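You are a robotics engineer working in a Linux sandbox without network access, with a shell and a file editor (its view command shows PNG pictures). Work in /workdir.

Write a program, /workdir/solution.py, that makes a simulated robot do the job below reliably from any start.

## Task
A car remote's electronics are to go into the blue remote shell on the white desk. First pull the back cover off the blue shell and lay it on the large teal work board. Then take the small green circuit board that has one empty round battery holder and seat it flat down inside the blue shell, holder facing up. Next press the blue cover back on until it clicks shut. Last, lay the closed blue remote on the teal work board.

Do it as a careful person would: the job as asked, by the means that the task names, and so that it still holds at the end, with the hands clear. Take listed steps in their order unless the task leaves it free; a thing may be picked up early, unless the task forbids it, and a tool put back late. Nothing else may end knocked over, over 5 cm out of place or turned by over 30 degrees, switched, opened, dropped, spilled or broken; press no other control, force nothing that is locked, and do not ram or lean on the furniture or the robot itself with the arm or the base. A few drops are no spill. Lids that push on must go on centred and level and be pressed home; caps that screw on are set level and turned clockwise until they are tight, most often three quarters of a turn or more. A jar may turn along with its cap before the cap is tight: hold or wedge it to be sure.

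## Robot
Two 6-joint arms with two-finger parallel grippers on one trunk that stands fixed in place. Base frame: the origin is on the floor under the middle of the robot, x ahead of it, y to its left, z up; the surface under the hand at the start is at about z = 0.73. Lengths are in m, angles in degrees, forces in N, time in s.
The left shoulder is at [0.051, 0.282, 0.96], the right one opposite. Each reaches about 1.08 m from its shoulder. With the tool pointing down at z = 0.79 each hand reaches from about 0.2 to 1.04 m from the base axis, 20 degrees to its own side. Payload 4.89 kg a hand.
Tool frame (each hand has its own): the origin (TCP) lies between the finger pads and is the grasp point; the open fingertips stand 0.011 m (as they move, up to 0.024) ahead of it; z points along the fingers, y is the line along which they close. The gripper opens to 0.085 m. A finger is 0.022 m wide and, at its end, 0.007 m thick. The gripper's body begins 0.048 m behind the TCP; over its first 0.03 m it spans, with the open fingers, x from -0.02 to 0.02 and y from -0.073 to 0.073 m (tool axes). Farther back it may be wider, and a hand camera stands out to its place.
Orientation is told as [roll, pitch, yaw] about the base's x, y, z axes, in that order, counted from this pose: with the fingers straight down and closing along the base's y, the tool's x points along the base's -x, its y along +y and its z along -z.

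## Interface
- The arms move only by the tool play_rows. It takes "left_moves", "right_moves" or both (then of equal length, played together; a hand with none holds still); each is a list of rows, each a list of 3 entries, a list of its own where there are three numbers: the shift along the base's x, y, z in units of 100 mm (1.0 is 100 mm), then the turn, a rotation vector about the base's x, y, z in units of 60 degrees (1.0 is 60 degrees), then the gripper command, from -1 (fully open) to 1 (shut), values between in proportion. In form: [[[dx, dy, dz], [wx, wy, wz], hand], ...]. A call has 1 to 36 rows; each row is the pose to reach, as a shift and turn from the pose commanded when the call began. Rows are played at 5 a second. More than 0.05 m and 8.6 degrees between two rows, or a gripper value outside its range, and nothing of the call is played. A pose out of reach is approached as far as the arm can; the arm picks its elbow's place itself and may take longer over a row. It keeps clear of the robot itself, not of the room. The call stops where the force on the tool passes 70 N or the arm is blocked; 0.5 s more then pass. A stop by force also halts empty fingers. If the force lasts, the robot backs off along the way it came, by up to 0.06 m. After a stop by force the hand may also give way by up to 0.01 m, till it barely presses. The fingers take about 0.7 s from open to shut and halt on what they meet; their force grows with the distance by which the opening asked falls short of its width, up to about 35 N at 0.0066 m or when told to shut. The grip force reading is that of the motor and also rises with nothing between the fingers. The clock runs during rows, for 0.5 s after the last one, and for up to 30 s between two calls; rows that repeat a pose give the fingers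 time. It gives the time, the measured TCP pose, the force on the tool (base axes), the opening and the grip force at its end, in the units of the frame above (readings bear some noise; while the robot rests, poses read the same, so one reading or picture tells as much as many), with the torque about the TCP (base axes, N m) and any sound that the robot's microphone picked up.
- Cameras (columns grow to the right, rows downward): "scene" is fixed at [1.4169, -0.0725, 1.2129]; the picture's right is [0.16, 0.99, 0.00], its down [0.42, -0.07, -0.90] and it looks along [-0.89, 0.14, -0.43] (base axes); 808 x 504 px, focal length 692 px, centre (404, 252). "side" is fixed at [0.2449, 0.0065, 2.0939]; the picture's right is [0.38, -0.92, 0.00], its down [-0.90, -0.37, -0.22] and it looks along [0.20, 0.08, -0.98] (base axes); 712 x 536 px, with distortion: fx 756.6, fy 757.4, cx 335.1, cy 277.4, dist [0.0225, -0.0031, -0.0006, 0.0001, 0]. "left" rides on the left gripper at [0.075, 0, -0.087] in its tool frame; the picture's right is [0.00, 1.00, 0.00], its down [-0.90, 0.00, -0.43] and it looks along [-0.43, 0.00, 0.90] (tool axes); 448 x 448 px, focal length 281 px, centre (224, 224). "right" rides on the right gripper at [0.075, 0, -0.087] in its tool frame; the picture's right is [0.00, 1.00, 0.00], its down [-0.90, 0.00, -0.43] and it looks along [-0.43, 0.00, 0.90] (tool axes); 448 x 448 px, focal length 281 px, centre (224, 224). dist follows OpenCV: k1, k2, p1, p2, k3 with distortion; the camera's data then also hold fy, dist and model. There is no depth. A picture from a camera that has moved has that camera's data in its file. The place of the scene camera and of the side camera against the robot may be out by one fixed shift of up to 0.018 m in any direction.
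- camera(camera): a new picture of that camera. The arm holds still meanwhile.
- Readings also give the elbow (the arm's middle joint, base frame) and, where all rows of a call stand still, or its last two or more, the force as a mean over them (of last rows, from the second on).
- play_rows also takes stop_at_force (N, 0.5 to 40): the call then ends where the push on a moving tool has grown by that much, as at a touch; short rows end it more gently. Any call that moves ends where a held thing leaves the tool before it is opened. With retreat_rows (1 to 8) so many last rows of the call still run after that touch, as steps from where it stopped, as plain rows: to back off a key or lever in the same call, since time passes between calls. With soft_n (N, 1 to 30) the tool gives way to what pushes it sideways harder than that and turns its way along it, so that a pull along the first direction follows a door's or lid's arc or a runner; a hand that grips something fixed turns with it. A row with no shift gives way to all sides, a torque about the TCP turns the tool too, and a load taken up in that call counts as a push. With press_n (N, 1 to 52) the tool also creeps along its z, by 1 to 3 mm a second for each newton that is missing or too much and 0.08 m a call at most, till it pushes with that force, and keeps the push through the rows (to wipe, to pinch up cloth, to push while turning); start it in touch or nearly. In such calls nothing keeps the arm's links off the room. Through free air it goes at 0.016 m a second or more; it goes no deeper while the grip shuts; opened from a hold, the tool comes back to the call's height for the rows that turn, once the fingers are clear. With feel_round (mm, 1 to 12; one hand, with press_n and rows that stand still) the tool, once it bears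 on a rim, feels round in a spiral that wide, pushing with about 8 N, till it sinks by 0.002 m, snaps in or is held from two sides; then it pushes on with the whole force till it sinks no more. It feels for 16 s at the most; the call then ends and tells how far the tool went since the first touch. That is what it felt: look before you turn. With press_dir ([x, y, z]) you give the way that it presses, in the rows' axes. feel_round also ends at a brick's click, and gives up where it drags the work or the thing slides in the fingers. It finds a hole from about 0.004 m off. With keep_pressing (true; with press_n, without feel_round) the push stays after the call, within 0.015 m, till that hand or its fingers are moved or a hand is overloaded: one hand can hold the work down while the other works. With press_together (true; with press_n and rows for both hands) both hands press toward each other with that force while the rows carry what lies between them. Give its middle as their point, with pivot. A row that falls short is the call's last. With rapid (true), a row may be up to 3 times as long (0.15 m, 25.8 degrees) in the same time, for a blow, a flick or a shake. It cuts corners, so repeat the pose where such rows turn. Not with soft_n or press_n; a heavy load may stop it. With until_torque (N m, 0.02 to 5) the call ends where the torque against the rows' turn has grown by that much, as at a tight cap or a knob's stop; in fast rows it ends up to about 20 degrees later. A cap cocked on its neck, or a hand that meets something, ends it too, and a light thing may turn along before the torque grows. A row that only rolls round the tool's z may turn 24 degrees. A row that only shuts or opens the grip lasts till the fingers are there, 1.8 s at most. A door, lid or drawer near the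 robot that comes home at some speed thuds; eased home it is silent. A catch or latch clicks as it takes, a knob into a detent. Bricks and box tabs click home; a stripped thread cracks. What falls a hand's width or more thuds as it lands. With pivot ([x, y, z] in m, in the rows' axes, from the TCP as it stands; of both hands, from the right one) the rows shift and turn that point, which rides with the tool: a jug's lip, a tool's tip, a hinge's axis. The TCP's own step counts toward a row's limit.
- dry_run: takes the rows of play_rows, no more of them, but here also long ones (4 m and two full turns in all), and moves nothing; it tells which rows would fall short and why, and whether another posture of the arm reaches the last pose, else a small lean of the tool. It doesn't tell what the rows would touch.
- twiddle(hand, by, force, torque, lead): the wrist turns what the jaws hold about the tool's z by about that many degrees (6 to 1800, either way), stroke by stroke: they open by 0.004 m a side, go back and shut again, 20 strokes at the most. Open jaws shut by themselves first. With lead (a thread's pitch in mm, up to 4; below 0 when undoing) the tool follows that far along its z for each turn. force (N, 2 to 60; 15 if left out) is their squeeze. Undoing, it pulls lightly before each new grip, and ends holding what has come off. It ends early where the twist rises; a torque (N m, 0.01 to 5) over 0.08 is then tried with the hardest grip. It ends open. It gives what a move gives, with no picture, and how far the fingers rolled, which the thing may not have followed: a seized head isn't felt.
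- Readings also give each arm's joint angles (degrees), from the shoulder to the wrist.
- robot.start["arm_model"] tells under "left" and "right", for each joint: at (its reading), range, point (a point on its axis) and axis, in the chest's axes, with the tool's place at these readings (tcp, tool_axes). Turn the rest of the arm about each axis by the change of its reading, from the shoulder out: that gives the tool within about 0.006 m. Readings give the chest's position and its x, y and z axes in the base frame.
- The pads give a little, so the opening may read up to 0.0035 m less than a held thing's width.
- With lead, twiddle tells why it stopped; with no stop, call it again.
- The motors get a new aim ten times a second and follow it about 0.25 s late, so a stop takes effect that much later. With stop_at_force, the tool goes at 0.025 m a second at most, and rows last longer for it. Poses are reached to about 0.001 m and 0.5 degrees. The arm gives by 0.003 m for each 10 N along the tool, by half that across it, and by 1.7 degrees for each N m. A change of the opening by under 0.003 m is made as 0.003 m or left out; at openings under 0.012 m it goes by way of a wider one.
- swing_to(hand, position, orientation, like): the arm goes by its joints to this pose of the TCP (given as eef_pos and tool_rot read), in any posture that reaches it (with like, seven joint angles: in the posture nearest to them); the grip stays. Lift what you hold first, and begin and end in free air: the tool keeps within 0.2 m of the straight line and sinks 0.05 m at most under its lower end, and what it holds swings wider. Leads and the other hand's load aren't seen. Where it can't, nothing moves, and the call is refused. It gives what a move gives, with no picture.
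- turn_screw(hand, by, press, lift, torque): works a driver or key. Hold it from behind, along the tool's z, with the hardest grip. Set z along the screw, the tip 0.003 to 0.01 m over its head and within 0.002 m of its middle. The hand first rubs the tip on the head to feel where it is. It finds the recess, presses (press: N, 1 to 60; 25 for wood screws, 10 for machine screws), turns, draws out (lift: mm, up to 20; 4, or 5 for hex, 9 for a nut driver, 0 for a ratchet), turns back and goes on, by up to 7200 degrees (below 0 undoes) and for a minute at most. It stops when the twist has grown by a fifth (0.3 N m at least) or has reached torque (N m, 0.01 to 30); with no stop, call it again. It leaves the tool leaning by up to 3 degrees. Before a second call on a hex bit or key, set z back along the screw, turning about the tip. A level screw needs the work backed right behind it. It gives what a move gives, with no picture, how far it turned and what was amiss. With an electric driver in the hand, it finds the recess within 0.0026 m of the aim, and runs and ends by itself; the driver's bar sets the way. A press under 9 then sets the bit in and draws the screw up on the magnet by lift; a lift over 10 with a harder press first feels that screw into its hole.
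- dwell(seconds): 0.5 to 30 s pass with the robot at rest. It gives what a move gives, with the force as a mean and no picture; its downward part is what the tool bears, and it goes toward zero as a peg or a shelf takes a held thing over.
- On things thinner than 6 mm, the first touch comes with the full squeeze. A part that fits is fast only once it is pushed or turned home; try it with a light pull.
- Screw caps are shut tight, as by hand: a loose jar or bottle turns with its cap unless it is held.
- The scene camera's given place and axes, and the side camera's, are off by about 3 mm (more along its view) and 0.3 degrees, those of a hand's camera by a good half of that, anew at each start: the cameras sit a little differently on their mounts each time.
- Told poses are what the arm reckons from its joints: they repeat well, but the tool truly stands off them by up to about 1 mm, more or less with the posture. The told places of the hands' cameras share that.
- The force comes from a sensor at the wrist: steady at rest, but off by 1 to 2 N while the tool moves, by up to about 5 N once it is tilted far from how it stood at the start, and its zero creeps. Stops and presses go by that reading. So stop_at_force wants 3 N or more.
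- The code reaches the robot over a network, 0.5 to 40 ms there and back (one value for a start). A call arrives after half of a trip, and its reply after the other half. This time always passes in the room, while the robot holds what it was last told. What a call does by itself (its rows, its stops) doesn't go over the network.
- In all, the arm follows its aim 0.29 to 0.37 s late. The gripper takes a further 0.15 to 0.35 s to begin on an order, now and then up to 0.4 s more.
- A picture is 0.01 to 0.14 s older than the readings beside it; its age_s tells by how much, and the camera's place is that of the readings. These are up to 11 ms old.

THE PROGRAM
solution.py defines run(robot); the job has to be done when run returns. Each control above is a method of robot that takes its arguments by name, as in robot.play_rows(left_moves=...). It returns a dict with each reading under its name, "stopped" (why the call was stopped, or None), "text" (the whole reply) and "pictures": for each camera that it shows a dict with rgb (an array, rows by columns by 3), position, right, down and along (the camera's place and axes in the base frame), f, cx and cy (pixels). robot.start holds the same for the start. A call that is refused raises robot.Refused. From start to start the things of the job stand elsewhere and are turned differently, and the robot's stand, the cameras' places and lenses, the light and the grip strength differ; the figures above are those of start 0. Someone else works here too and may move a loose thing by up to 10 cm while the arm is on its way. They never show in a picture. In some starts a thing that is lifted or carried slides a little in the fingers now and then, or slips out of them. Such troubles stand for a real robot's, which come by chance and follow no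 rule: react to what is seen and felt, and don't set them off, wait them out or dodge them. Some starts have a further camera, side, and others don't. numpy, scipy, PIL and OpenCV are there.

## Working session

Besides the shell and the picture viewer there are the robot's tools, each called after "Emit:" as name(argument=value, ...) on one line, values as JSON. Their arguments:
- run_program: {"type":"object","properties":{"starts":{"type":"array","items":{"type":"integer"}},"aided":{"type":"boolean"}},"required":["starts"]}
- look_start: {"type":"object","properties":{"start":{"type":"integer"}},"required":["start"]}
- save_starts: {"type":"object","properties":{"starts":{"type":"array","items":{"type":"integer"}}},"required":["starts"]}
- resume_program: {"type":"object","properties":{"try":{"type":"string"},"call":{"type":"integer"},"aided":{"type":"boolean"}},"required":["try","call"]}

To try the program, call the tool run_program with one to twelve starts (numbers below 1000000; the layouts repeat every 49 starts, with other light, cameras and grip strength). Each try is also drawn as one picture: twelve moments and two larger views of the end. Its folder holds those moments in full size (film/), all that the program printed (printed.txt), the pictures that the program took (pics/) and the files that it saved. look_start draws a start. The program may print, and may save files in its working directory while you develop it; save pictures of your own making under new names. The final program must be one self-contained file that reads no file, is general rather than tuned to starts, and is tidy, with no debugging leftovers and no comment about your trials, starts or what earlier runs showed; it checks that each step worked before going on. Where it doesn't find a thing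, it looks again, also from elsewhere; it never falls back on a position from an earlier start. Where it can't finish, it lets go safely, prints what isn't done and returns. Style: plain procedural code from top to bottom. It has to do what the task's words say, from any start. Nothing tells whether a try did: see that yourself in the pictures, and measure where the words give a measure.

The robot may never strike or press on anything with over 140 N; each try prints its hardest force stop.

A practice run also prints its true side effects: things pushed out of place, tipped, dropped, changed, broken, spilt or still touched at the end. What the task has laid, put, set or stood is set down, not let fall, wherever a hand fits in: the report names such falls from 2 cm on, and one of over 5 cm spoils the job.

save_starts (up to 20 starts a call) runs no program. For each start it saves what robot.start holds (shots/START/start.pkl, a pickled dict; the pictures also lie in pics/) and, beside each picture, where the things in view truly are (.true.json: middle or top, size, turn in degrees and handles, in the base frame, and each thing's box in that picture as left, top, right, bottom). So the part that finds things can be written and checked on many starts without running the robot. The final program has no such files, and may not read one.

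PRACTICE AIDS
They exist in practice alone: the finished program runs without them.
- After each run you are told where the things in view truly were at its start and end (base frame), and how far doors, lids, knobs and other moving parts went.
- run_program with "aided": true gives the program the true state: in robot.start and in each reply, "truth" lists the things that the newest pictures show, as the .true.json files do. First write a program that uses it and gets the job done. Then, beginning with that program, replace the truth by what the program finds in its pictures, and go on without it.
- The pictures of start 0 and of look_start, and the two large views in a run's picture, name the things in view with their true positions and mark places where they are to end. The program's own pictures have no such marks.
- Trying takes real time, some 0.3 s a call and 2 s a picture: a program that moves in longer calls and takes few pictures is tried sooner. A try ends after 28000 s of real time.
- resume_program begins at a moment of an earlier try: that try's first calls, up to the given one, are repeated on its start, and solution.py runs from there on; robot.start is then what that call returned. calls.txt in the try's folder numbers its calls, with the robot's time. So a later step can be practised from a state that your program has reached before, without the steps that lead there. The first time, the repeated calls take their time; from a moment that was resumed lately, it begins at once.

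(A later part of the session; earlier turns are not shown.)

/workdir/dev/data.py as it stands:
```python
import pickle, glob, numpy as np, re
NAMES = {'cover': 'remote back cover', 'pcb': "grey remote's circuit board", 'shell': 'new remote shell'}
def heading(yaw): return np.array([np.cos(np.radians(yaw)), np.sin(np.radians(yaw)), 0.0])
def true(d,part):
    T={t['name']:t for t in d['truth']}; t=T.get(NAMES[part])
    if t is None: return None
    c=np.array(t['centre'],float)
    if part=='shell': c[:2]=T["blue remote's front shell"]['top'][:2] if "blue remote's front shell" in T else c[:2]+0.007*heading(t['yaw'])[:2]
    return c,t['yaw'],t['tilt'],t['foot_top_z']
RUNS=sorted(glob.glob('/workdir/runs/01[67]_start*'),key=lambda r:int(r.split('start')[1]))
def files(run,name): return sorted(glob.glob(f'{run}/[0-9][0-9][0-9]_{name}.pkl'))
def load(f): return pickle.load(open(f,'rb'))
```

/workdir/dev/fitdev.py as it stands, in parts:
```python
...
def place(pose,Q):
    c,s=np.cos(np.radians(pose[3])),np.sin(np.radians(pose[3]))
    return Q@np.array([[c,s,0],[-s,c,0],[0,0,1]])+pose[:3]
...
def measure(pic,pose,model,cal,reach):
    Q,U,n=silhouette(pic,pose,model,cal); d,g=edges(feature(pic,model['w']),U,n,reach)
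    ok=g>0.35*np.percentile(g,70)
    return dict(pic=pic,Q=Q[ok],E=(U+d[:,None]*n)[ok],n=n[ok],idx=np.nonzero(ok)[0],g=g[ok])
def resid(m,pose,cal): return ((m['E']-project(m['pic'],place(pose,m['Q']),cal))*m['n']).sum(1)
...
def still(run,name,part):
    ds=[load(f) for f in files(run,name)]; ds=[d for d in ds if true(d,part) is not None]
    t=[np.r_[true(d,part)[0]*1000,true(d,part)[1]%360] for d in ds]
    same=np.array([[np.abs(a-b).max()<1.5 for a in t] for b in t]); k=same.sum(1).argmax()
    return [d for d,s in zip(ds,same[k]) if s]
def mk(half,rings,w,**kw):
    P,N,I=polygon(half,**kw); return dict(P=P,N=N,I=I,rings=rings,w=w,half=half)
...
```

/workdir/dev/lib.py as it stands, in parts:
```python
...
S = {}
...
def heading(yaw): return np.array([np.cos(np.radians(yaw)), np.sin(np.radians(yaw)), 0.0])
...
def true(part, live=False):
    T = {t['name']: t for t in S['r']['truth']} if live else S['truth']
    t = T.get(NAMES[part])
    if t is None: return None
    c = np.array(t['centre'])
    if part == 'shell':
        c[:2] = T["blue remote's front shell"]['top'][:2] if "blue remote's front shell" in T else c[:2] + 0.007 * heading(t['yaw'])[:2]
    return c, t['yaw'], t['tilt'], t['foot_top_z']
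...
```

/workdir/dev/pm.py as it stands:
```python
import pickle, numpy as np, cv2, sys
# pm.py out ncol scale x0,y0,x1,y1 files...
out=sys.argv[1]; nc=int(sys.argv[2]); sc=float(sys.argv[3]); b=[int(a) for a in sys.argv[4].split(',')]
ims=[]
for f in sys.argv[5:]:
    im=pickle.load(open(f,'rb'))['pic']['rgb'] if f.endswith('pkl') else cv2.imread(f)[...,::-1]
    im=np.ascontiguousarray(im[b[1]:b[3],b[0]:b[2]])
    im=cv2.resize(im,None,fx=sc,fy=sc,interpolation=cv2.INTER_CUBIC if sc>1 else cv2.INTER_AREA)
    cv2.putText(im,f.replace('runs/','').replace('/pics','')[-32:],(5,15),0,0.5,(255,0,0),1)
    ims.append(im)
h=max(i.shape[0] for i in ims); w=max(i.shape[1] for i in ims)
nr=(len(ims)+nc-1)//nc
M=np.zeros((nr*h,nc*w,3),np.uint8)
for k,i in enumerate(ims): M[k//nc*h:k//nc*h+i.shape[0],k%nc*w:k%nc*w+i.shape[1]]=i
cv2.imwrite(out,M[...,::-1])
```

```bash
cd /workdir; python3 - <<'EOF'
import json,glob,numpy as np,collections
H=collections.defaultdict(list)
for s in range(49):
    T={}
    for f in glob.glob(f'shots/{s}/**/*.true.json',recursive=True):
        d=json.load(open(f)); d=d if isinstance(d,list) else d.get('things',d)
        for t in d: T[(t['name'],tuple(np.round(t.get('centre',t.get('top')),2)))]=t
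    P=[t for t in T.values() if t['name']=="grey remote's circuit board"]; S=[t for t in T.values() if t['name']=='remote back cover']
    for t in T.values():
        c=np.array(t.get('centre',t.get('top'))); top=t['foot_top_z'][1] if 'foot_top_z' in t else t.get('top_z',c[2])
        H[t['name']].append([*c[:2],top,np.linalg.norm(c[:2]-P[0]['centre'][:2]) if P else np.nan,np.linalg.norm(c[:2]-S[0]['centre'][:2]) if S else np.nan,*(t.get('size',[0,0])[:2])])
for n,v in H.items():
    v=np.array(v); print('%-32s n%3d x %.2f..%.2f y %.2f..%.2f top %.3f..%.3f dPCB>=%.2f dRemote>=%.2f size %.2f %.2f'%(n,len(v),v[:,0].min(),v[:,0].max(),v[:,1].min(),v[:,1].max(),v[:,2].min(),v[:,2].max(),np.nanmin(v[:,3]),np.nanmin(v[:,4]),v[:,5].max(),v[:,6].max()))
EOF
python3 dev/pm.py dev/v.png 4 0.9 0,0,448,448 $(for s in 016_start0 017_start1 017_start2 016_start3 017_start5 017_start12 017_start17 017_start21 017_start33 017_start37 017_start40 017_start45; do echo runs/$s/003_survey.pkl; done)
```

```text
new remote shell                 n 49 x 0.54..0.64 y -0.14..-0.04 top 0.739..0.739 dPCB>=0.06 dRemote>=0.01 size 0.09 0.04
work board                       n 49 x 0.48..0.69 y 0.08..0.34 top 0.742..0.742 dPCB>=0.27 dRemote>=0.26 size 0.46 0.35
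grey remote's circuit board      n 49 x 0.45..0.85 y -0.30..-0.02 top 0.734..0.734 dPCB>=0.00 dRemote>=0.08 size 0.07 0.03
blue remote's front shell        n 49 x 0.53..0.63 y -0.14..-0.04 top 0.736..0.736 dPCB>=0.06 dRemote>=0.00 size 0.07 0.03
small plastic bag                n 71 x 0.51..0.61 y 0.17..0.35 top 0.747..0.747 dPCB>=0.23 dRemote>=0.31 size 0.00 0.00
open plastic bag                 n 23 x 0.50..0.60 y 0.35..0.46 top 0.831..0.849 dPCB>=0.42 dRemote>=0.50 size 0.00 0.00
bag of spare parts               n 20 x 0.70..0.80 y 0.33..0.43 top 0.800..0.811 dPCB>=0.43 dRemote>=0.50 size 0.00 0.00
signal tester button             n 49 x 0.64..0.74 y -0.33..-0.23 top 0.755..0.755 dPCB>=0.11 dRemote>=0.21 size 0.00 0.00
coin cell                        n121 x 0.49..0.59 y -0.42..-0.27 top 0.737..0.737 dPCB>=0.07 dRemote>=0.23 size 0.02 0.02
signal tester                    n 48 x 0.63..0.73 y -0.33..-0.23 top 0.752..0.752 dPCB>=0.12 dRemote>=0.21 size 0.07 0.12
cell tester button               n 47 x 0.62..0.72 y -0.41..-0.32 top 0.755..0.755 dPCB>=0.15 dRemote>=0.29 size 0.00 0.00
cell tray                        n 38 x 0.49..0.59 y -0.40..-0.29 top 0.737..0.737 dPCB>=0.10 dRemote>=0.26 size 0.10 0.06
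plastic job tag                  n 38 x 0.63..0.78 y -0.23..-0.12 top 0.732..0.732 dPCB>=0.05 dRemote>=0.14 size 0.07 0.04
remote back cover                n 16 x 0.53..0.63 y -0.14..-0.04 top 0.746..0.746 dPCB>=0.08 dRemote>=0.00 size 0.08 0.04
cell tester                      n 45 x 0.61..0.71 y -0.41..-0.32 top 0.754..0.754 dPCB>=0.15 dRemote>=0.29 size 0.06 0.12
remote shell                     n 38 x 0.56..0.74 y -0.58..-0.42 top 0.748..0.748 dPCB>=0.21 dRemote>=0.38 size 0.07 0.04
used cell pot                    n 19 x 0.72..0.82 y -0.44..-0.34 top 0.775..0.775 dPCB>=0.15 dRemote>=nan size 0.06 0.06
thin coin cell                   n 13 x 0.72..0.82 y -0.45..-0.33 top 0.736..0.736 dPCB>=0.26 dRemote>=nan size 0.02 0.02
tape roll                        n  2 x 0.89..0.89 y 0.34..0.39 top 0.765..0.765 dPCB>=0.47 dRemote>=0.56 size 0.07 0.07<stdin>:13: RuntimeWarning: All-NaN slice encountered
```

View /workdir/dev/v.png

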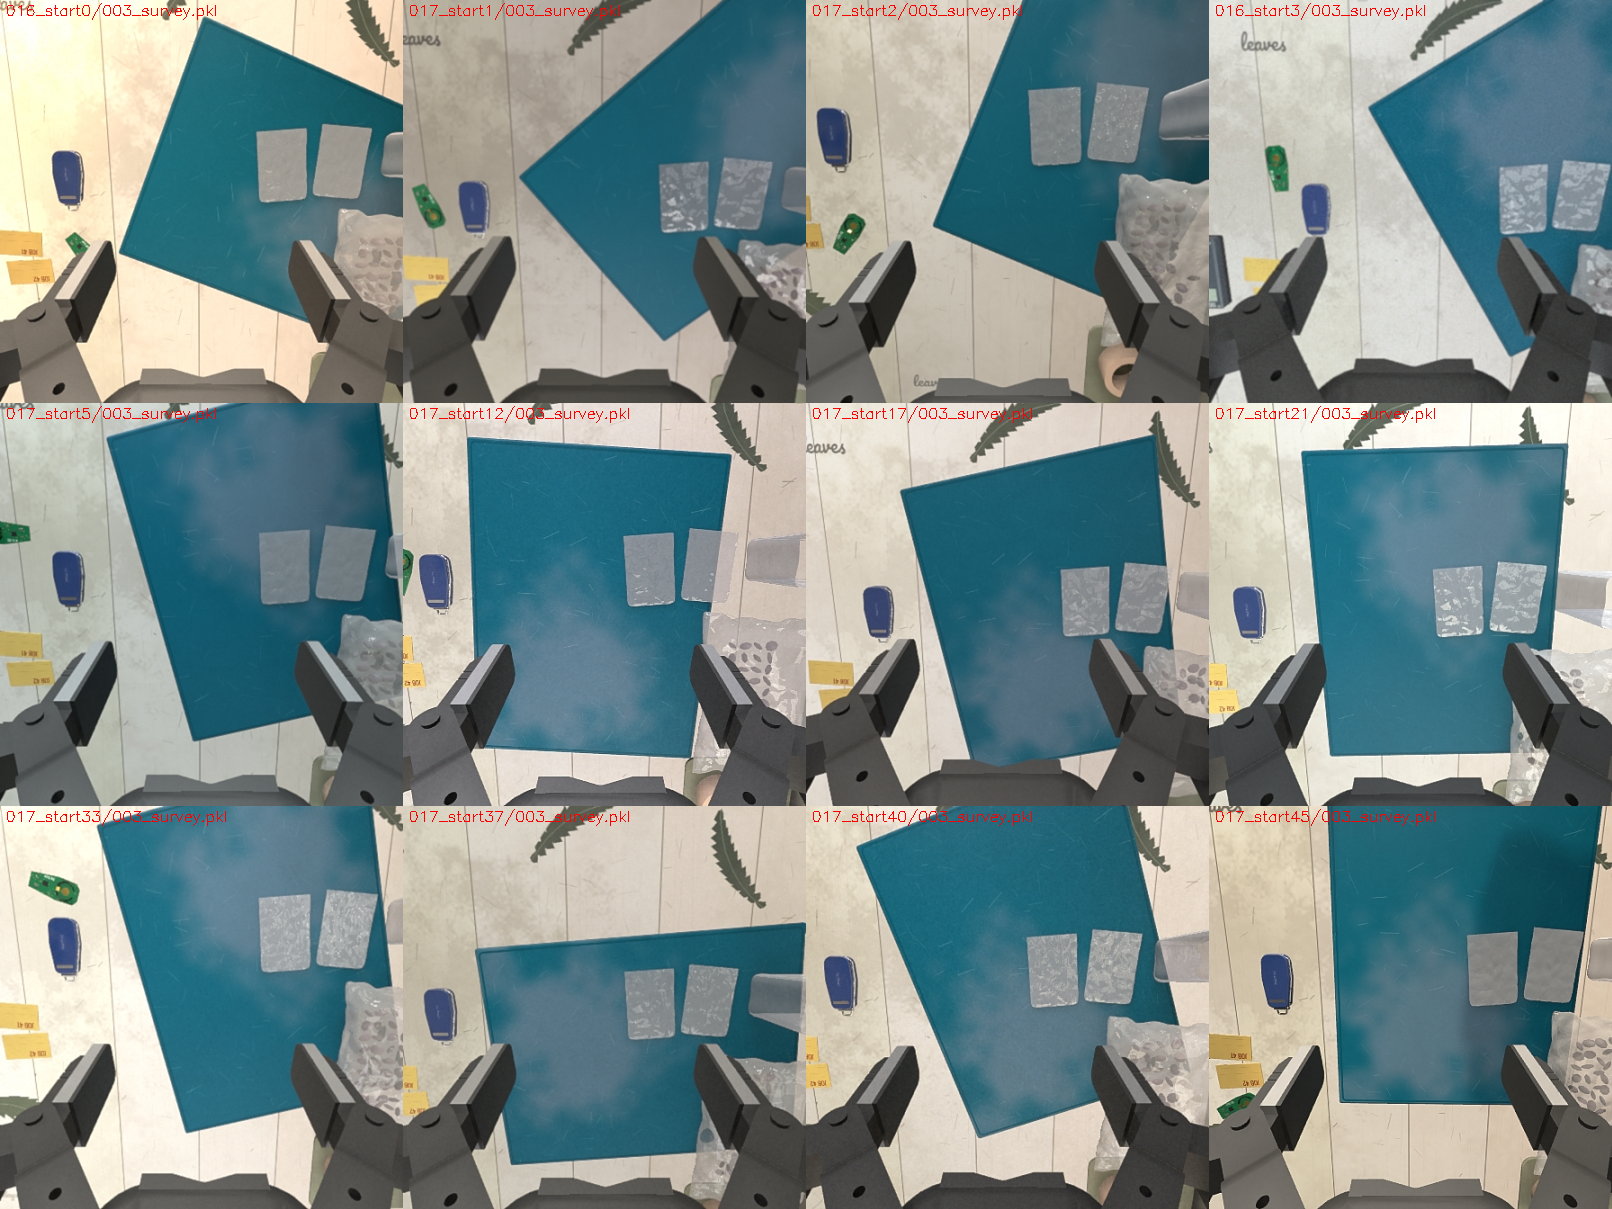

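```bash
cd /workdir/dev; cat > f9.py <<'EOF'
from fitdev import *
import pickle
CAL=pickle.load(open('calR.pkl','rb')); CL,PF=pickle.load(open('calL.pkl','rb'))
def fit2(pics,pose,models,cal,reaches=(5,3,2),sz=5.0,sb=0.5):
    pose=np.array(pose,float); z0=pose[2]
    for reach in reaches:
        ms=[[measure(p,pose,m,cal,reach) for p in pics] for m in models]
        def f(x):
            p=pose+x[:4]*[1e-3,1e-3,1e-3,1]
            return np.r_[np.concatenate([resid(m,p,cal)-x[4+k] for k,mm in enumerate(ms) for m in mm]),(p[2]-z0)*1e3/sz*0.5,x[4:]/sb*0.5]
        x=least_squares(f,np.zeros(4+len(models)),loss='cauchy',f_scale=0.5,max_nfev=15).x; pose=pose+x[:4]*[1e-3,1e-3,1e-3,1]
    return pose,x[4:]
def rel(a,b): 
    e=a-b; return np.array([1e3*e[:3]@heading(b[3]),1e3*e[:3]@heading(b[3]+90),1e3*e[2],(e[3]+180)%360-180])
half=[(-33.9,10),(3.5,15.5),(28,14.55),(33.5,8)]
if __name__=='__main__':
 for w in ((-0.8,1,-0.2),(-0.5,1,-0.5),(-0.2,1,-0.8)):
  P=mk(half,[(0,0),(1.2,0)],w); E=[];S=[]
  for run in RUNS:
    cal=CAL[run]; ds=still(run,'pcb','pcb'); t=true(ds[0],'pcb'); pics=[d['pic'] for d in ds]
    pose,_=fit2(pics,np.r_[t[0][:2],0.730,t[1]],[P],cal,sz=0.01)
    S+=[rel(fit2([p],pose,[P],cal)[0],pose) for p in pics]
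    g=load(files(run,'pcb_gripped')[0])
    if g['r']['right_gripper_width']<0.02 or np.abs(true(g,'pcb')[0]-t[0]).max()>0.003: continue
    ref=fit2([g['pic']],pose,[P],cal,sz=0.01)[0]; e=[rel(ref,pose),rel(fit2([g['pic']],pose,[P],cal)[0],ref)]
    T0=np.array(g['r']['right_eef_pos']); y0=g['r']['right_tool_rot'][2]; out=[]
    for f in files(run,'pcb_held')+files(run,'pcb_beside')+files(run,'pcb_over'):
        d=load(f)
        if d['r']['right_gripper_width']<0.02 or d['r']['right_finger_force']<5: continue
        dy=d['r']['right_tool_rot'][2]-y0; pr=np.r_[place(np.r_[d['r']['right_eef_pos'],dy],ref[:3]-T0),ref[3]+dy]
        out.append(rel(fit2([d['pic']],pr,[P],cal)[0],pr))
    E+=out
    if w[0]==-0.5: print(run[-7:],*e,'|',*out)
  print(w,'desk single',np.mean(S,0),np.std(S,0),'held',np.mean(E,0),np.std(E,0))
EOF
python3 f9.py
cat > f10.py <<'EOF'
from f9 import *
halfc=[(-37.6,7),(-37,10),(-35.2,12.8),(-32.5,14.5),(-29.5,15.2),(2,19.4),(6,19.65),(27,18.5),(30.5,17.8),(33.6,15.8),(36.2,12.7),(37.6,9.3),(37.9,6)]
for w in ((0.35,-1.35,1.0),(0.2,-1.45,1.0)):
  C=mk(halfc,[(8.7,0.6),(13,0.05),(15,0.45)],w,margin=0.0008); ST=mk([(-30,11),(-26,11)],[(15.7,0)],tuple(-np.array(w)),margin=0.001)
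  S={'r':[],'c':[]};E=[]
  for run in CL:
    cal=CL[run]
    for kind,name,z0 in (('r','remote',0.730),('c','cover',0.734)):
        ds=still(run,name,'cover'); t=true(ds[0],'cover'); pics=[d['pic'] for d in ds]
        if t[2]>1: continue
        pose,b=fit2(pics,np.r_[t[0][:2],z0,t[1]],[C,ST],cal)
        S[kind]+=[rel(fit2([p],pose,[C,ST],cal)[0],pose) for p in pics[:10]]
    g=load(files(run,'cover_gripped')[0])
    ref=fit2([g['pic']],pose,[C,ST],cal,sz=0.01)[0]; e=[pose[2],rel(ref,pose),rel(fit2([g['pic']],pose,[C,ST],cal)[0],ref)]
    T0=np.array(g['r']['left_eef_pos']); y0=g['r']['left_tool_rot'][2]; out=[]
    for f in files(run,'cover_held')[1:]+files(run,'cover_beside')+files(run,'cover_over'):
        d=load(f)
        if d['r']['left_gripper_width']<0.035 or d['r']['left_finger_force']<5: continue
        dy=d['r']['left_tool_rot'][2]-y0; pr=np.r_[place(np.r_[d['r']['left_eef_pos'],dy],ref[:3]-T0),ref[3]+dy]
        out.append(rel(fit2([d['pic']],pr,[C,ST],cal)[0],pr))
    E+=out
    print(run[-7:],'%.4f'%e[0],*e[1:],'|',*out)
  print(w,'remote',np.mean(S['r'],0),np.std(S['r'],0),'cover',np.mean(S['c'],0),np.std(S['c'],0),'held',np.mean(E,0),np.std(E,0))
EOF
python3 f10.py
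```

```text
(-0.8, 1, -0.2) desk single [ 0.03  0.01 -0.23 -0.  ] [0.37 0.17 0.73 0.07] held [ 0.21 -0.01 -1.19  0.03] [0.85 0.44 1.5  0.12]
_start0 [ 0.16  0.53 -0.    0.64] [ 0.03 -0.   -0.09  0.  ] | [ 0.05 -0.29 -0.89  0.19] [-1.61  0.54  0.98  0.1 ] [-0.72  0.72 -1.66  0.16] [-0.33  0.53 -2.98  0.38]
_start1 [-0.16  0.57 -0.   -0.86] [ 0.12  0.   -0.39 -0.  ] | [-0.15  0.32 -0.31  0.06]
_start2 [-0.17  0.32 -0.   -0.54] [ 0.01 -0.   -0.02  0.  ] | [-0.1   0.19  0.4   0.04] [ 0.06 -0.68  0.19  0.12] [ 0.01 -0.73 -0.28  0.31] [-0.1  -0.22 -0.72  0.28]
_start5 [-0.12  0.46 -0.   -0.73] [ 0.19  0.01 -0.4  -0.01] | [ 0.24  0.01 -0.18 -0.  ] [-0.94  0.65 -0.02  0.02] [ 0.07  0.58 -2.49  0.1 ] [ 0.26  0.49 -2.86  0.07]
start12 [-0.03  0.66 -0.    0.28] [ 0.42 -0.01 -0.89 -0.01] | [ 0.16  0.29 -0.8   0.08] [-0.25  0.5   0.55 -0.05] [ 0.3   0.43 -1.92 -0.11] [ 0.47  0.3  -0.63 -0.11]
start17 [-0.1   0.56 -0.   -0.22] [ 0.26 -0.   -0.59 -0.  ] | [ 0.35  0.07 -0.63  0.03]
start21 [ 0.06 -0.02 -0.   -0.23] [ 0.16  0.   -0.34 -0.  ] | [ 0.07 -0.6   0.14  0.01] [ 0.1  -0.89  0.57  0.1 ] [ 1.63 -0.52 -3.12  0.12] [ 1.77 -0.81 -3.51 -0.06]
start33 [-0.62  0.02 -0.   -0.89] [ 0.26  0.02 -0.54  0.  ] | [ 0.3   0.12 -0.39  0.01] [-0.61  0.45  0.98 -0.26] [-0.08  0.14 -1.89  0.05] [ 0.26  0.16 -1.95  0.04]
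start40 [ 0.13 -0.25 -0.   -0.86] [ 0.05  0.   -0.11  0.  ] | [-0.12 -0.12  0.26 -0.05] [-1.46 -0.32 -0.59  0.01] [-0.23 -0.16 -2.85  0.03] [-0.48 -0.13 -2.76  0.06]
start45 [-0.1   0.22 -0.    0.21] [ 0.22 -0.   -0.46 -0.  ] | [ 0.68 -0.01 -0.48  0.03] [ 0.97 -0.12  0.69  0.04] [ 2.39 -0.48 -2.99 -0.07] [ 2.19 -0.46 -2.35  0.  ]
(-0.5, 1, -0.5) desk single [ 0.02  0.   -0.21 -0.  ] [0.36 0.16 0.71 0.07] held [ 0.15 -0.   -1.01  0.05] [0.85 0.45 1.34 0.12]
(-0.2, 1, -0.8) desk single [ 0.01  0.   -0.16  0.  ] [0.31 0.17 0.65 0.06] held [ 0.1  -0.01 -0.86  0.07] [0.76 0.45 1.21 0.17]
_start0 0.7334 [ 0.82 -0.46 -0.    0.03] [-2.16  0.01 -3.16  0.07] | [-0.25 -0.01 -0.83  0.1 ] [-2.99 -0.5  -4.4   0.76] [ 1.74 -0.13  1.59  0.1 ]
_start5 0.7342 [ 1.    0.65 -0.    0.27] [-0.84 -0.03 -0.93  0.  ] | [-0.75 -0.17 -0.89  0.02] [-0.24 -0.45 -0.67 -0.23] [ 0.53 -0.38  0.86 -0.16]
start12 0.7343 [ 0.8  -0.49 -0.   -0.17] [-0.38 -0.   -0.42 -0.02] | [-0.78  0.35 -1.    0.06] [-0.29 -0.2  -0.27  0.14] [-0.08  0.4  -1.34 -1.84]
start21 0.7345 [ 1.81  0.37 -0.   -0.01] [-1.55 -0.03 -1.47  0.01] | [-1.04  0.04 -1.63  0.02] [ 0.14 -0.05 -1.19  0.03] [ 1.81 -0.38 -0.1   0.15]
start33 0.7346 [ 0.36 -0.55 -0.   -0.05] [-0.28  0.   -0.29  0.01] | [-0.3  -0.13 -0.44 -0.06] [-1.67  0.05 -0.98  0.07] [ 1.08 -0.23  1.32 -0.06]
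start40 0.7339 [ 0.02  1.54 -0.    0.39] [-0.16  0.01 -0.17  0.01] | [ 0.12 -0.24  0.14  0.02]
start45 0.7345 [ 0.69  0.17 -0.    0.17] [-0.19  0.   -0.21  0.02] | [-0.6   0.02 -0.43  0.09] [-2.11 -0.56 -2.48 -0.02] [-0.73 -0.36 -0.63 -0.26]
(0.35, -1.35, 1.0) remote [-0.02  0.01  0.6   0.04] [0.52 0.29 1.1  0.3 ] cover [-0.15  0.03 -0.29  0.02] [0.82 0.35 1.57 0.19] held [-0.34 -0.15 -0.7  -0.06] [1.15 0.26 1.29 0.47]
_start0 0.7333 [ 1.03 -0.48  0.    0.28] [ 0.08 -0.01  0.09 -0.  ] | [0.33 0.04 0.04 0.06] [-0.8  -0.19 -0.8  -0.36] [-0.58 -0.09 -0.47 -0.03]
_start5 0.7341 [ 0.96  0.64 -0.    0.46] [-1.67 -0.06 -1.59 -0.05] | [-1.55 -0.19 -1.51 -0.04] [-0.67 -0.45 -0.98 -0.29] [-1.32 -0.36 -0.74 -0.29]
start12 0.7342 [ 0.61 -0.57 -0.    0.44] [-2.62 -0.02 -2.41 -0.23] | [-2.67  0.33 -2.6  -0.27] [-2.45  0.02 -2.11 -0.28] [-2.36  0.43 -3.35 -2.04]
start21 0.7344 [ 0.82  0.37 -0.    0.14] [-1.77 -0.02 -2.44 -0.13] | [-1.25  0.05 -2.55 -0.01] [ 1.17 -0.12 -1.11  0.06] [ 0.76 -0.49 -1.86  0.04]
start33 0.7346 [ 0.23 -0.74  0.    0.29] [ 6.56 -0.16  5.78  0.7 ] | [-2.14 -0.11 -1.99  0.07] [-0.92  0.07 -0.27 -0.09] [ 0.39 -0.04  0.71 -0.31]
start40 0.7339 [-0.14  1.44 -0.    0.83] [-2.78  0.24 -2.68 -0.8 ] | [-1.73 -0.03 -1.55 -0.57]
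start45 0.7339 [ 0.32  0.28 -0.    0.07] [-0.28 -0.01 -0.32  0.01] | [-0.59 -0.06 -0.34  0.03] [-0.66 -0.09 -0.98 -0.13] [-0.47 -0.28 -0.39 -0.08]
(0.2, -1.45, 1.0) remote [ 0.01  0.03 -1.13  0.04] [0.59 0.33 1.73 0.32] cover [-0.58  0.26 -2.83 -0.02] [1.72 0.72 2.8  0.28] held [-0.92 -0.08 -1.2  -0.24] [1.06 0.22 1.   0.46]
```

```bash
cd /workdir/dev; cat > f11.py <<'EOF'
from fitdev import *
DOWN = np.diag([-1.0, 1.0, -1.0])
for run in RUNS[4:7]:
    for f in sorted(glob.glob(run+'/*.pkl'))[50:60]+sorted(glob.glob(run+'/*.pkl'))[82:89]:
        d=load(f); h=d['hand']; A=Rotation.from_euler('xyz',d['r'][h+'_tool_rot'],degrees=True).as_matrix()@DOWN
        p=d['pic']; print(f[-24:],(np.array(p['position'])-d['r'][h+'_eef_pos'])@A*1e3,np.array(p['along'])@A*100,np.array(p['right'])@A*100,d['r'][h+'_tool_rot'],p['age_s'])
EOF
python3 f11.py
```

```text
s/017_start5/051_pcb.pkl [ 75.11  -0.26 -86.78] [-43.23   0.06  90.18] [  0.05 100.    -0.04] [-0.1, 0.4, -90.7] 0.049
s/017_start5/052_pcb.pkl [ 74.51   0.24 -87.06] [-43.1   -0.02  90.23] [ -0.05 100.    -0.  ] [0.2, -0.2, -91.2] 0.042
s/017_start5/053_pcb.pkl [ 74.51  -0.12 -86.96] [-43.12   0.06  90.22] [  0.   100.    -0.07] [0.1, -0.2, -91.2] 0.035
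_start5/054_pcb_open.pkl [ 74.56  -0.08 -86.83] [-43.25   0.08  90.17] [  0.01 100.    -0.08] [0.1, -0.1, -91.1] 0.038
art5/055_pcb_gripped.pkl [ 74.46  -0.08 -86.83] [-43.24   0.07  90.17] [  0.01 100.    -0.07] [0.1, -0.1, -91.1] 0.032
_start5/056_pcb_held.pkl [ 74.31  -0.08 -87.16] [-43.1    0.07  90.23] [ -0.03 100.    -0.09] [0.1, -0.2, -91.1] 0.035
tart5/057_pcb_beside.pkl [ 75.15   0.57 -87.07] [-43.     0.03  90.28] [ -0.03 100.    -0.04] [0.2, 0.1, 179.9] 0.045
_start5/058_pcb_over.pkl [ 74.95   0.24 -86.73] [-42.99   0.18  90.3 ] [  0.07 100.    -0.18] [0.3, -0.1, 179.3] 0.055
_start5/059_pcb_over.pkl [ 74.92   0.53 -87.04] [-42.96   0.09  90.3 ] [  0.05 100.    -0.08] [-0.3, 0.2, 179.3] 0.032
17_start5/060_filled.pkl [ 74.92   0.43 -86.84] [-42.97   0.12  90.29] [  0.07 100.    -0.1 ] [-0.3, 0.2, 179.3] 0.031
017_start5/083_cover.pkl [ 75.25   0.37 -87.33] [-42.97  -0.07  90.3 ] [ -0.04 100.     0.07] [-0.1, -0.1, 0.4] 0.044
tart5/084_cover_open.pkl [ 75.45   0.04 -87.33] [-43.01  -0.03  90.28] [  0.1  100.     0.08] [-0.1, -0.1, 0.3] 0.044
t5/085_cover_gripped.pkl [ 75.45   0.04 -87.33] [-43.03  -0.05  90.27] [  0.09 100.     0.1 ] [-0.1, -0.1, 0.3] 0.028
tart5/086_cover_held.pkl [ 75.55   0.14 -87.43] [-43.01  -0.03  90.28] [  0.12 100.     0.09] [-0.1, -0.1, 0.3] 0.054
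rt5/087_cover_beside.pkl [ 75.43   0.61 -87.34] [-43.    -0.18  90.28] [  0.05 100.     0.22] [0.1, 0.2, -1.1] 0.024
tart5/088_cover_over.pkl [ 75.47   0.59 -87.6 ] [-43.07  -0.18  90.25] [  0.05 100.     0.22] [-0.1, -0.3, -1.1] 0.034
017_start5/089_loose.pkl [ 75.67   0.33 -87.5 ] [-43.03  -0.05  90.27] [  0.03 100.     0.06] [-0.2, -0.3, -1.1] 0.024
/017_start12/051_pcb.pkl [ 75.63   0.11 -86.87] [-43.04  -0.09  90.26] [  0.   100.     0.11] [-0.3, -0.2, 163.9] 0.045
/017_start12/052_pcb.pkl [ 75.55   0.03 -86.7 ] [-43.13   0.04  90.22] [  0.01 100.    -0.04] [0.1, 0.0, 164.4] 0.048
/017_start12/053_pcb.pkl [ 75.69   0.33 -86.74] [-43.18  -0.07  90.2 ] [  0.   100.     0.07] [0.0, 0.5, 163.9] 0.051
start12/054_pcb_open.pkl [ 75.39   0.17 -86.58] [-43.05  -0.06  90.26] [  0.01 100.     0.07] [0.0, 0.4, 163.9] 0.033
rt12/055_pcb_gripped.pkl [ 75.39   0.17 -86.58] [-43.05  -0.08  90.26] [  0.01 100.     0.1 ] [0.0, 0.4, 163.9] 0.036
start12/056_pcb_held.pkl [ 75.76   0.37 -86.87] [-43.06  -0.03  90.25] [  0.03 100.     0.05] [0.0, 0.4, 163.9] 0.049
art12/057_pcb_beside.pkl [ 75.7    0.55 -86.7 ] [-43.11  -0.03  90.23] [  0.08 100.     0.07] [0.1, 0.0, 179.7] 0.028
start12/058_pcb_over.pkl [ 75.9    0.7  -86.84] [-43.08  -0.11  90.24] [ -0.03 100.     0.11] [-0.1, 0.2, -179.2] 0.035
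start12/059_pcb_over.pkl [ 75.44   0.61 -86.9 ] [-43.12  -0.13  90.23] [ -0.05 100.     0.12] [-0.1, -0.3, -179.2] 0.041
7_start12/060_filled.pkl [ 75.55   0.51 -86.6 ] [-43.07  -0.07  90.25] [ -0.09 100.     0.06] [-0.1, -0.3, -179.2] 0.036
17_start12/083_cover.pkl [ 75.65  -0.5  -87.5 ] [-42.9    0.11  90.33] [ -0.01 100.    -0.14] [0.0, -0.3, 0.3] 0.041
art12/084_cover_open.pkl [ 75.95   0.1  -87.43] [-42.9    0.01  90.33] [ -0.   100.    -0.01] [0.2, -0.1, 0.3] 0.045
12/085_cover_gripped.pkl [ 75.95   0.1  -87.43] [-42.91  -0.01  90.33] [ -0.   100.     0.01] [0.2, -0.1, 0.3] 0.025
art12/086_cover_held.pkl [ 75.65  -0.3  -87.03] [-42.91   0.03  90.33] [  0.01 100.    -0.03] [0.2, -0.1, 0.3] 0.038
t12/087_cover_beside.pkl [ 75.91  -0.04 -87.4 ] [-43.02   0.1   90.27] [  0.02 100.    -0.1 ] [0.2, 0.0, 0.8] 0.051
art12/088_cover_over.pkl [ 75.96  -0.13 -87.73] [-42.92   0.03  90.32] [ -0.08 100.    -0.07] [0.2, -0.1, 0.8] 0.024
17_start12/089_loose.pkl [ 75.56   0.04 -87.43] [-42.94   0.05  90.32] [  0.03 100.    -0.05] [0.2, -0.1, 2.9] 0.035
/017_start17/051_pcb.pkl [ 74.63   0.51 -86.73] [-43.03   0.04  90.28] [ -0.09 100.    -0.1 ] [0.0, -0.1, -77.8] 0.023
/017_start17/052_pcb.pkl [ 74.42   0.06 -86.63] [-43.05   0.07  90.26] [ -0.08 100.    -0.11] [0.0, -0.1, -77.8] 0.021
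/017_start17/053_pcb.pkl [ 74.42   0.26 -86.94] [-42.91  -0.07  90.32] [ -0.18 100.    -0.01] [0.0, 0.2, -78.2] 0.042
start17/054_pcb_open.pkl [ 74.72   0.35 -86.51] [-43.04   0.07  90.27] [ -0.14 100.    -0.16] [-0.1, 0.3, -78.2] 0.048
rt17/055_pcb_gripped.pkl [ 74.8    0.47 -86.41] [-43.04   0.03  90.27] [ -0.14 100.    -0.12] [-0.1, 0.3, -78.2] 0.045
start17/056_pcb_held.pkl [ 74.8    0.47 -86.51] [-43.06   0.09  90.26] [ -0.13 100.01  -0.17] [-0.1, 0.3, -78.2] 0.032
art17/057_pcb_beside.pkl [ 75.46   0.57 -86.77] [-42.93  -0.13  90.32] [ -0.18 100.     0.06] [-0.4, 0.1, 179.6] 0.028
start17/058_pcb_over.pkl [ 75.4   0.5 -86.8] [-43.    -0.1   90.28] [ -0.13 100.     0.04] [0.2, 0.0, -180.0] 0.05
start17/059_pcb_over.pkl [ 75.22   0.44 -86.64] [-43.04  -0.09  90.26] [ -0.02 100.     0.09] [0.1, 0.2, -161.9] 0.04
7_start17/060_filled.pkl [ 75.51   0.82 -86.87] [-42.88  -0.09  90.35] [ -0.16 100.     0.01] [0.1, 0.1, -161.8] 0.041
17_start17/083_cover.pkl [ 75.33  -0.62 -87.33] [-43.     0.01  90.29] [ -0.15 100.    -0.07] [-0.2, -0.1, -2.9] 0.051
art17/084_cover_open.pkl [ 76.01  -0.15 -87.2 ] [-43.15  -0.01  90.21] [ -0.14 100.    -0.06] [-0.2, 0.0, -2.9] 0.046
17/085_cover_gripped.pkl [ 76.01  -0.15 -87.2 ] [-43.15  -0.02  90.21] [ -0.13 100.    -0.04] [-0.2, 0.0, -2.9] 0.033
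art17/086_cover_held.pkl [ 75.9   -0.24 -87.2 ] [-43.14  -0.04  90.21] [ -0.16 100.    -0.02] [-0.2, 0.0, -2.9] 0.02
t17/087_cover_beside.pkl [ 75.9   -0.58 -87.4 ] [-43.11   0.11  90.23] [ -0.07 100.    -0.17] [0.1, 0.0, -0.4] 0.04
art17/088_cover_over.pkl [ 75.8   -0.21 -87.7 ] [-43.11   0.06  90.23] [ -0.08 100.    -0.11] [0.1, 0.0, 0.1] 0.042
17_start17/089_loose.pkl [ 76.1   -0.31 -87.4 ] [-43.13   0.02  90.22] [ -0.07 100.    -0.06] [0.1, 0.0, 0.1] 0.021
```

```bash
cd /workdir; grep -h "STOP" runs/01[67]_start*/printed.txt | cut -c1-230; grep -h -B1 -A1 "STOP" runs/017_start21/printed.txt | cut -c1-200; cat runs/017_start5/pics/$(ls runs/017_start5/pics | grep json | head -1) | head -c 600; ls runs/017_start5/pics | head -8; tail -5 runs/017_start5/calls.txt | cut -c1-200
```

```text
   STOP right stopped in row 2 (right hand): the held thing left the tool; the commanded pose is now the measured one
   STOP right stopped in row 3 (right hand): the held thing left the tool; the commanded pose is now the measured one
   STOP left stopped in row 9 (left hand): the held thing left the tool; the commanded pose is now the measured one [0.5904 0.0697 0.7811]
   STOP right stopped in row 7 (right hand): the held thing left the tool; the commanded pose is now the measured one [ 0.6266 -0.1527  0.7801]
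   STOP right stopped in row 14 (right hand): the held thing left the tool; the commanded pose is now the measured one [ 0.5806 -0.1401  0.779 ]
   STOP left stopped in row 7 (right hand): the held thing left the tool; the commanded pose is now the measured one [ 0.6188 -0.1127  0.8322]
   STOP left stopped in row 6 (left hand): the held thing left the tool; the commanded pose is now the measured one [ 0.599  -0.068   0.7835]
   STOP left stopped in row 4 (left hand): the held thing left the tool; the commanded pose is now the measured one [0.5712 0.0258 0.7986]
  87.1 cover down l [0.6199, 0.0297, 0.7671] [-0.1, -0.1, -0.3] F [-0.4, 0.1, 1.2] w 0.0396 29.7 [] ('cover', (array([0.63 , 0.029, 0.745]), 180.0, 0, [0.742, 0.749]))
   STOP left stopped in row 7 (right hand): the held thing left the tool; the commanded pose is now the measured one [ 0.6188 -0.1127  0.8322]
  96.8 take l [0.6187, -0.1228, 0.7942] [0.0, 0.2, -55.1] F [-0.23, 0.54, 0.61] w 0.0 24.3 [] ('shell', (array([ 0.628, -0.137,  0.735]), 127.0, 0, [0.73, 0.739]))
{"position": [0.4619, 0.1595, 1.1169], "right": [-0.0016, 1.0, -0.0021], "down": [0.9022, 0.0024, 0.4314], "along": [0.4314, -0.0012, -0.9022], "f": 281.2, "cx": 224.0, "cy": 224.0, "age_s": 0.048}000_left.json
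000_left.png
000_right.json
000_right.png
000_scene.json
000_scene.png
000_side.json
000_side.png
271 375.6 s play_rows
272 376.8 s play_rows
273 376.8 s camera
274 377.9 s play_rows
275 379.7 s play_rows
```

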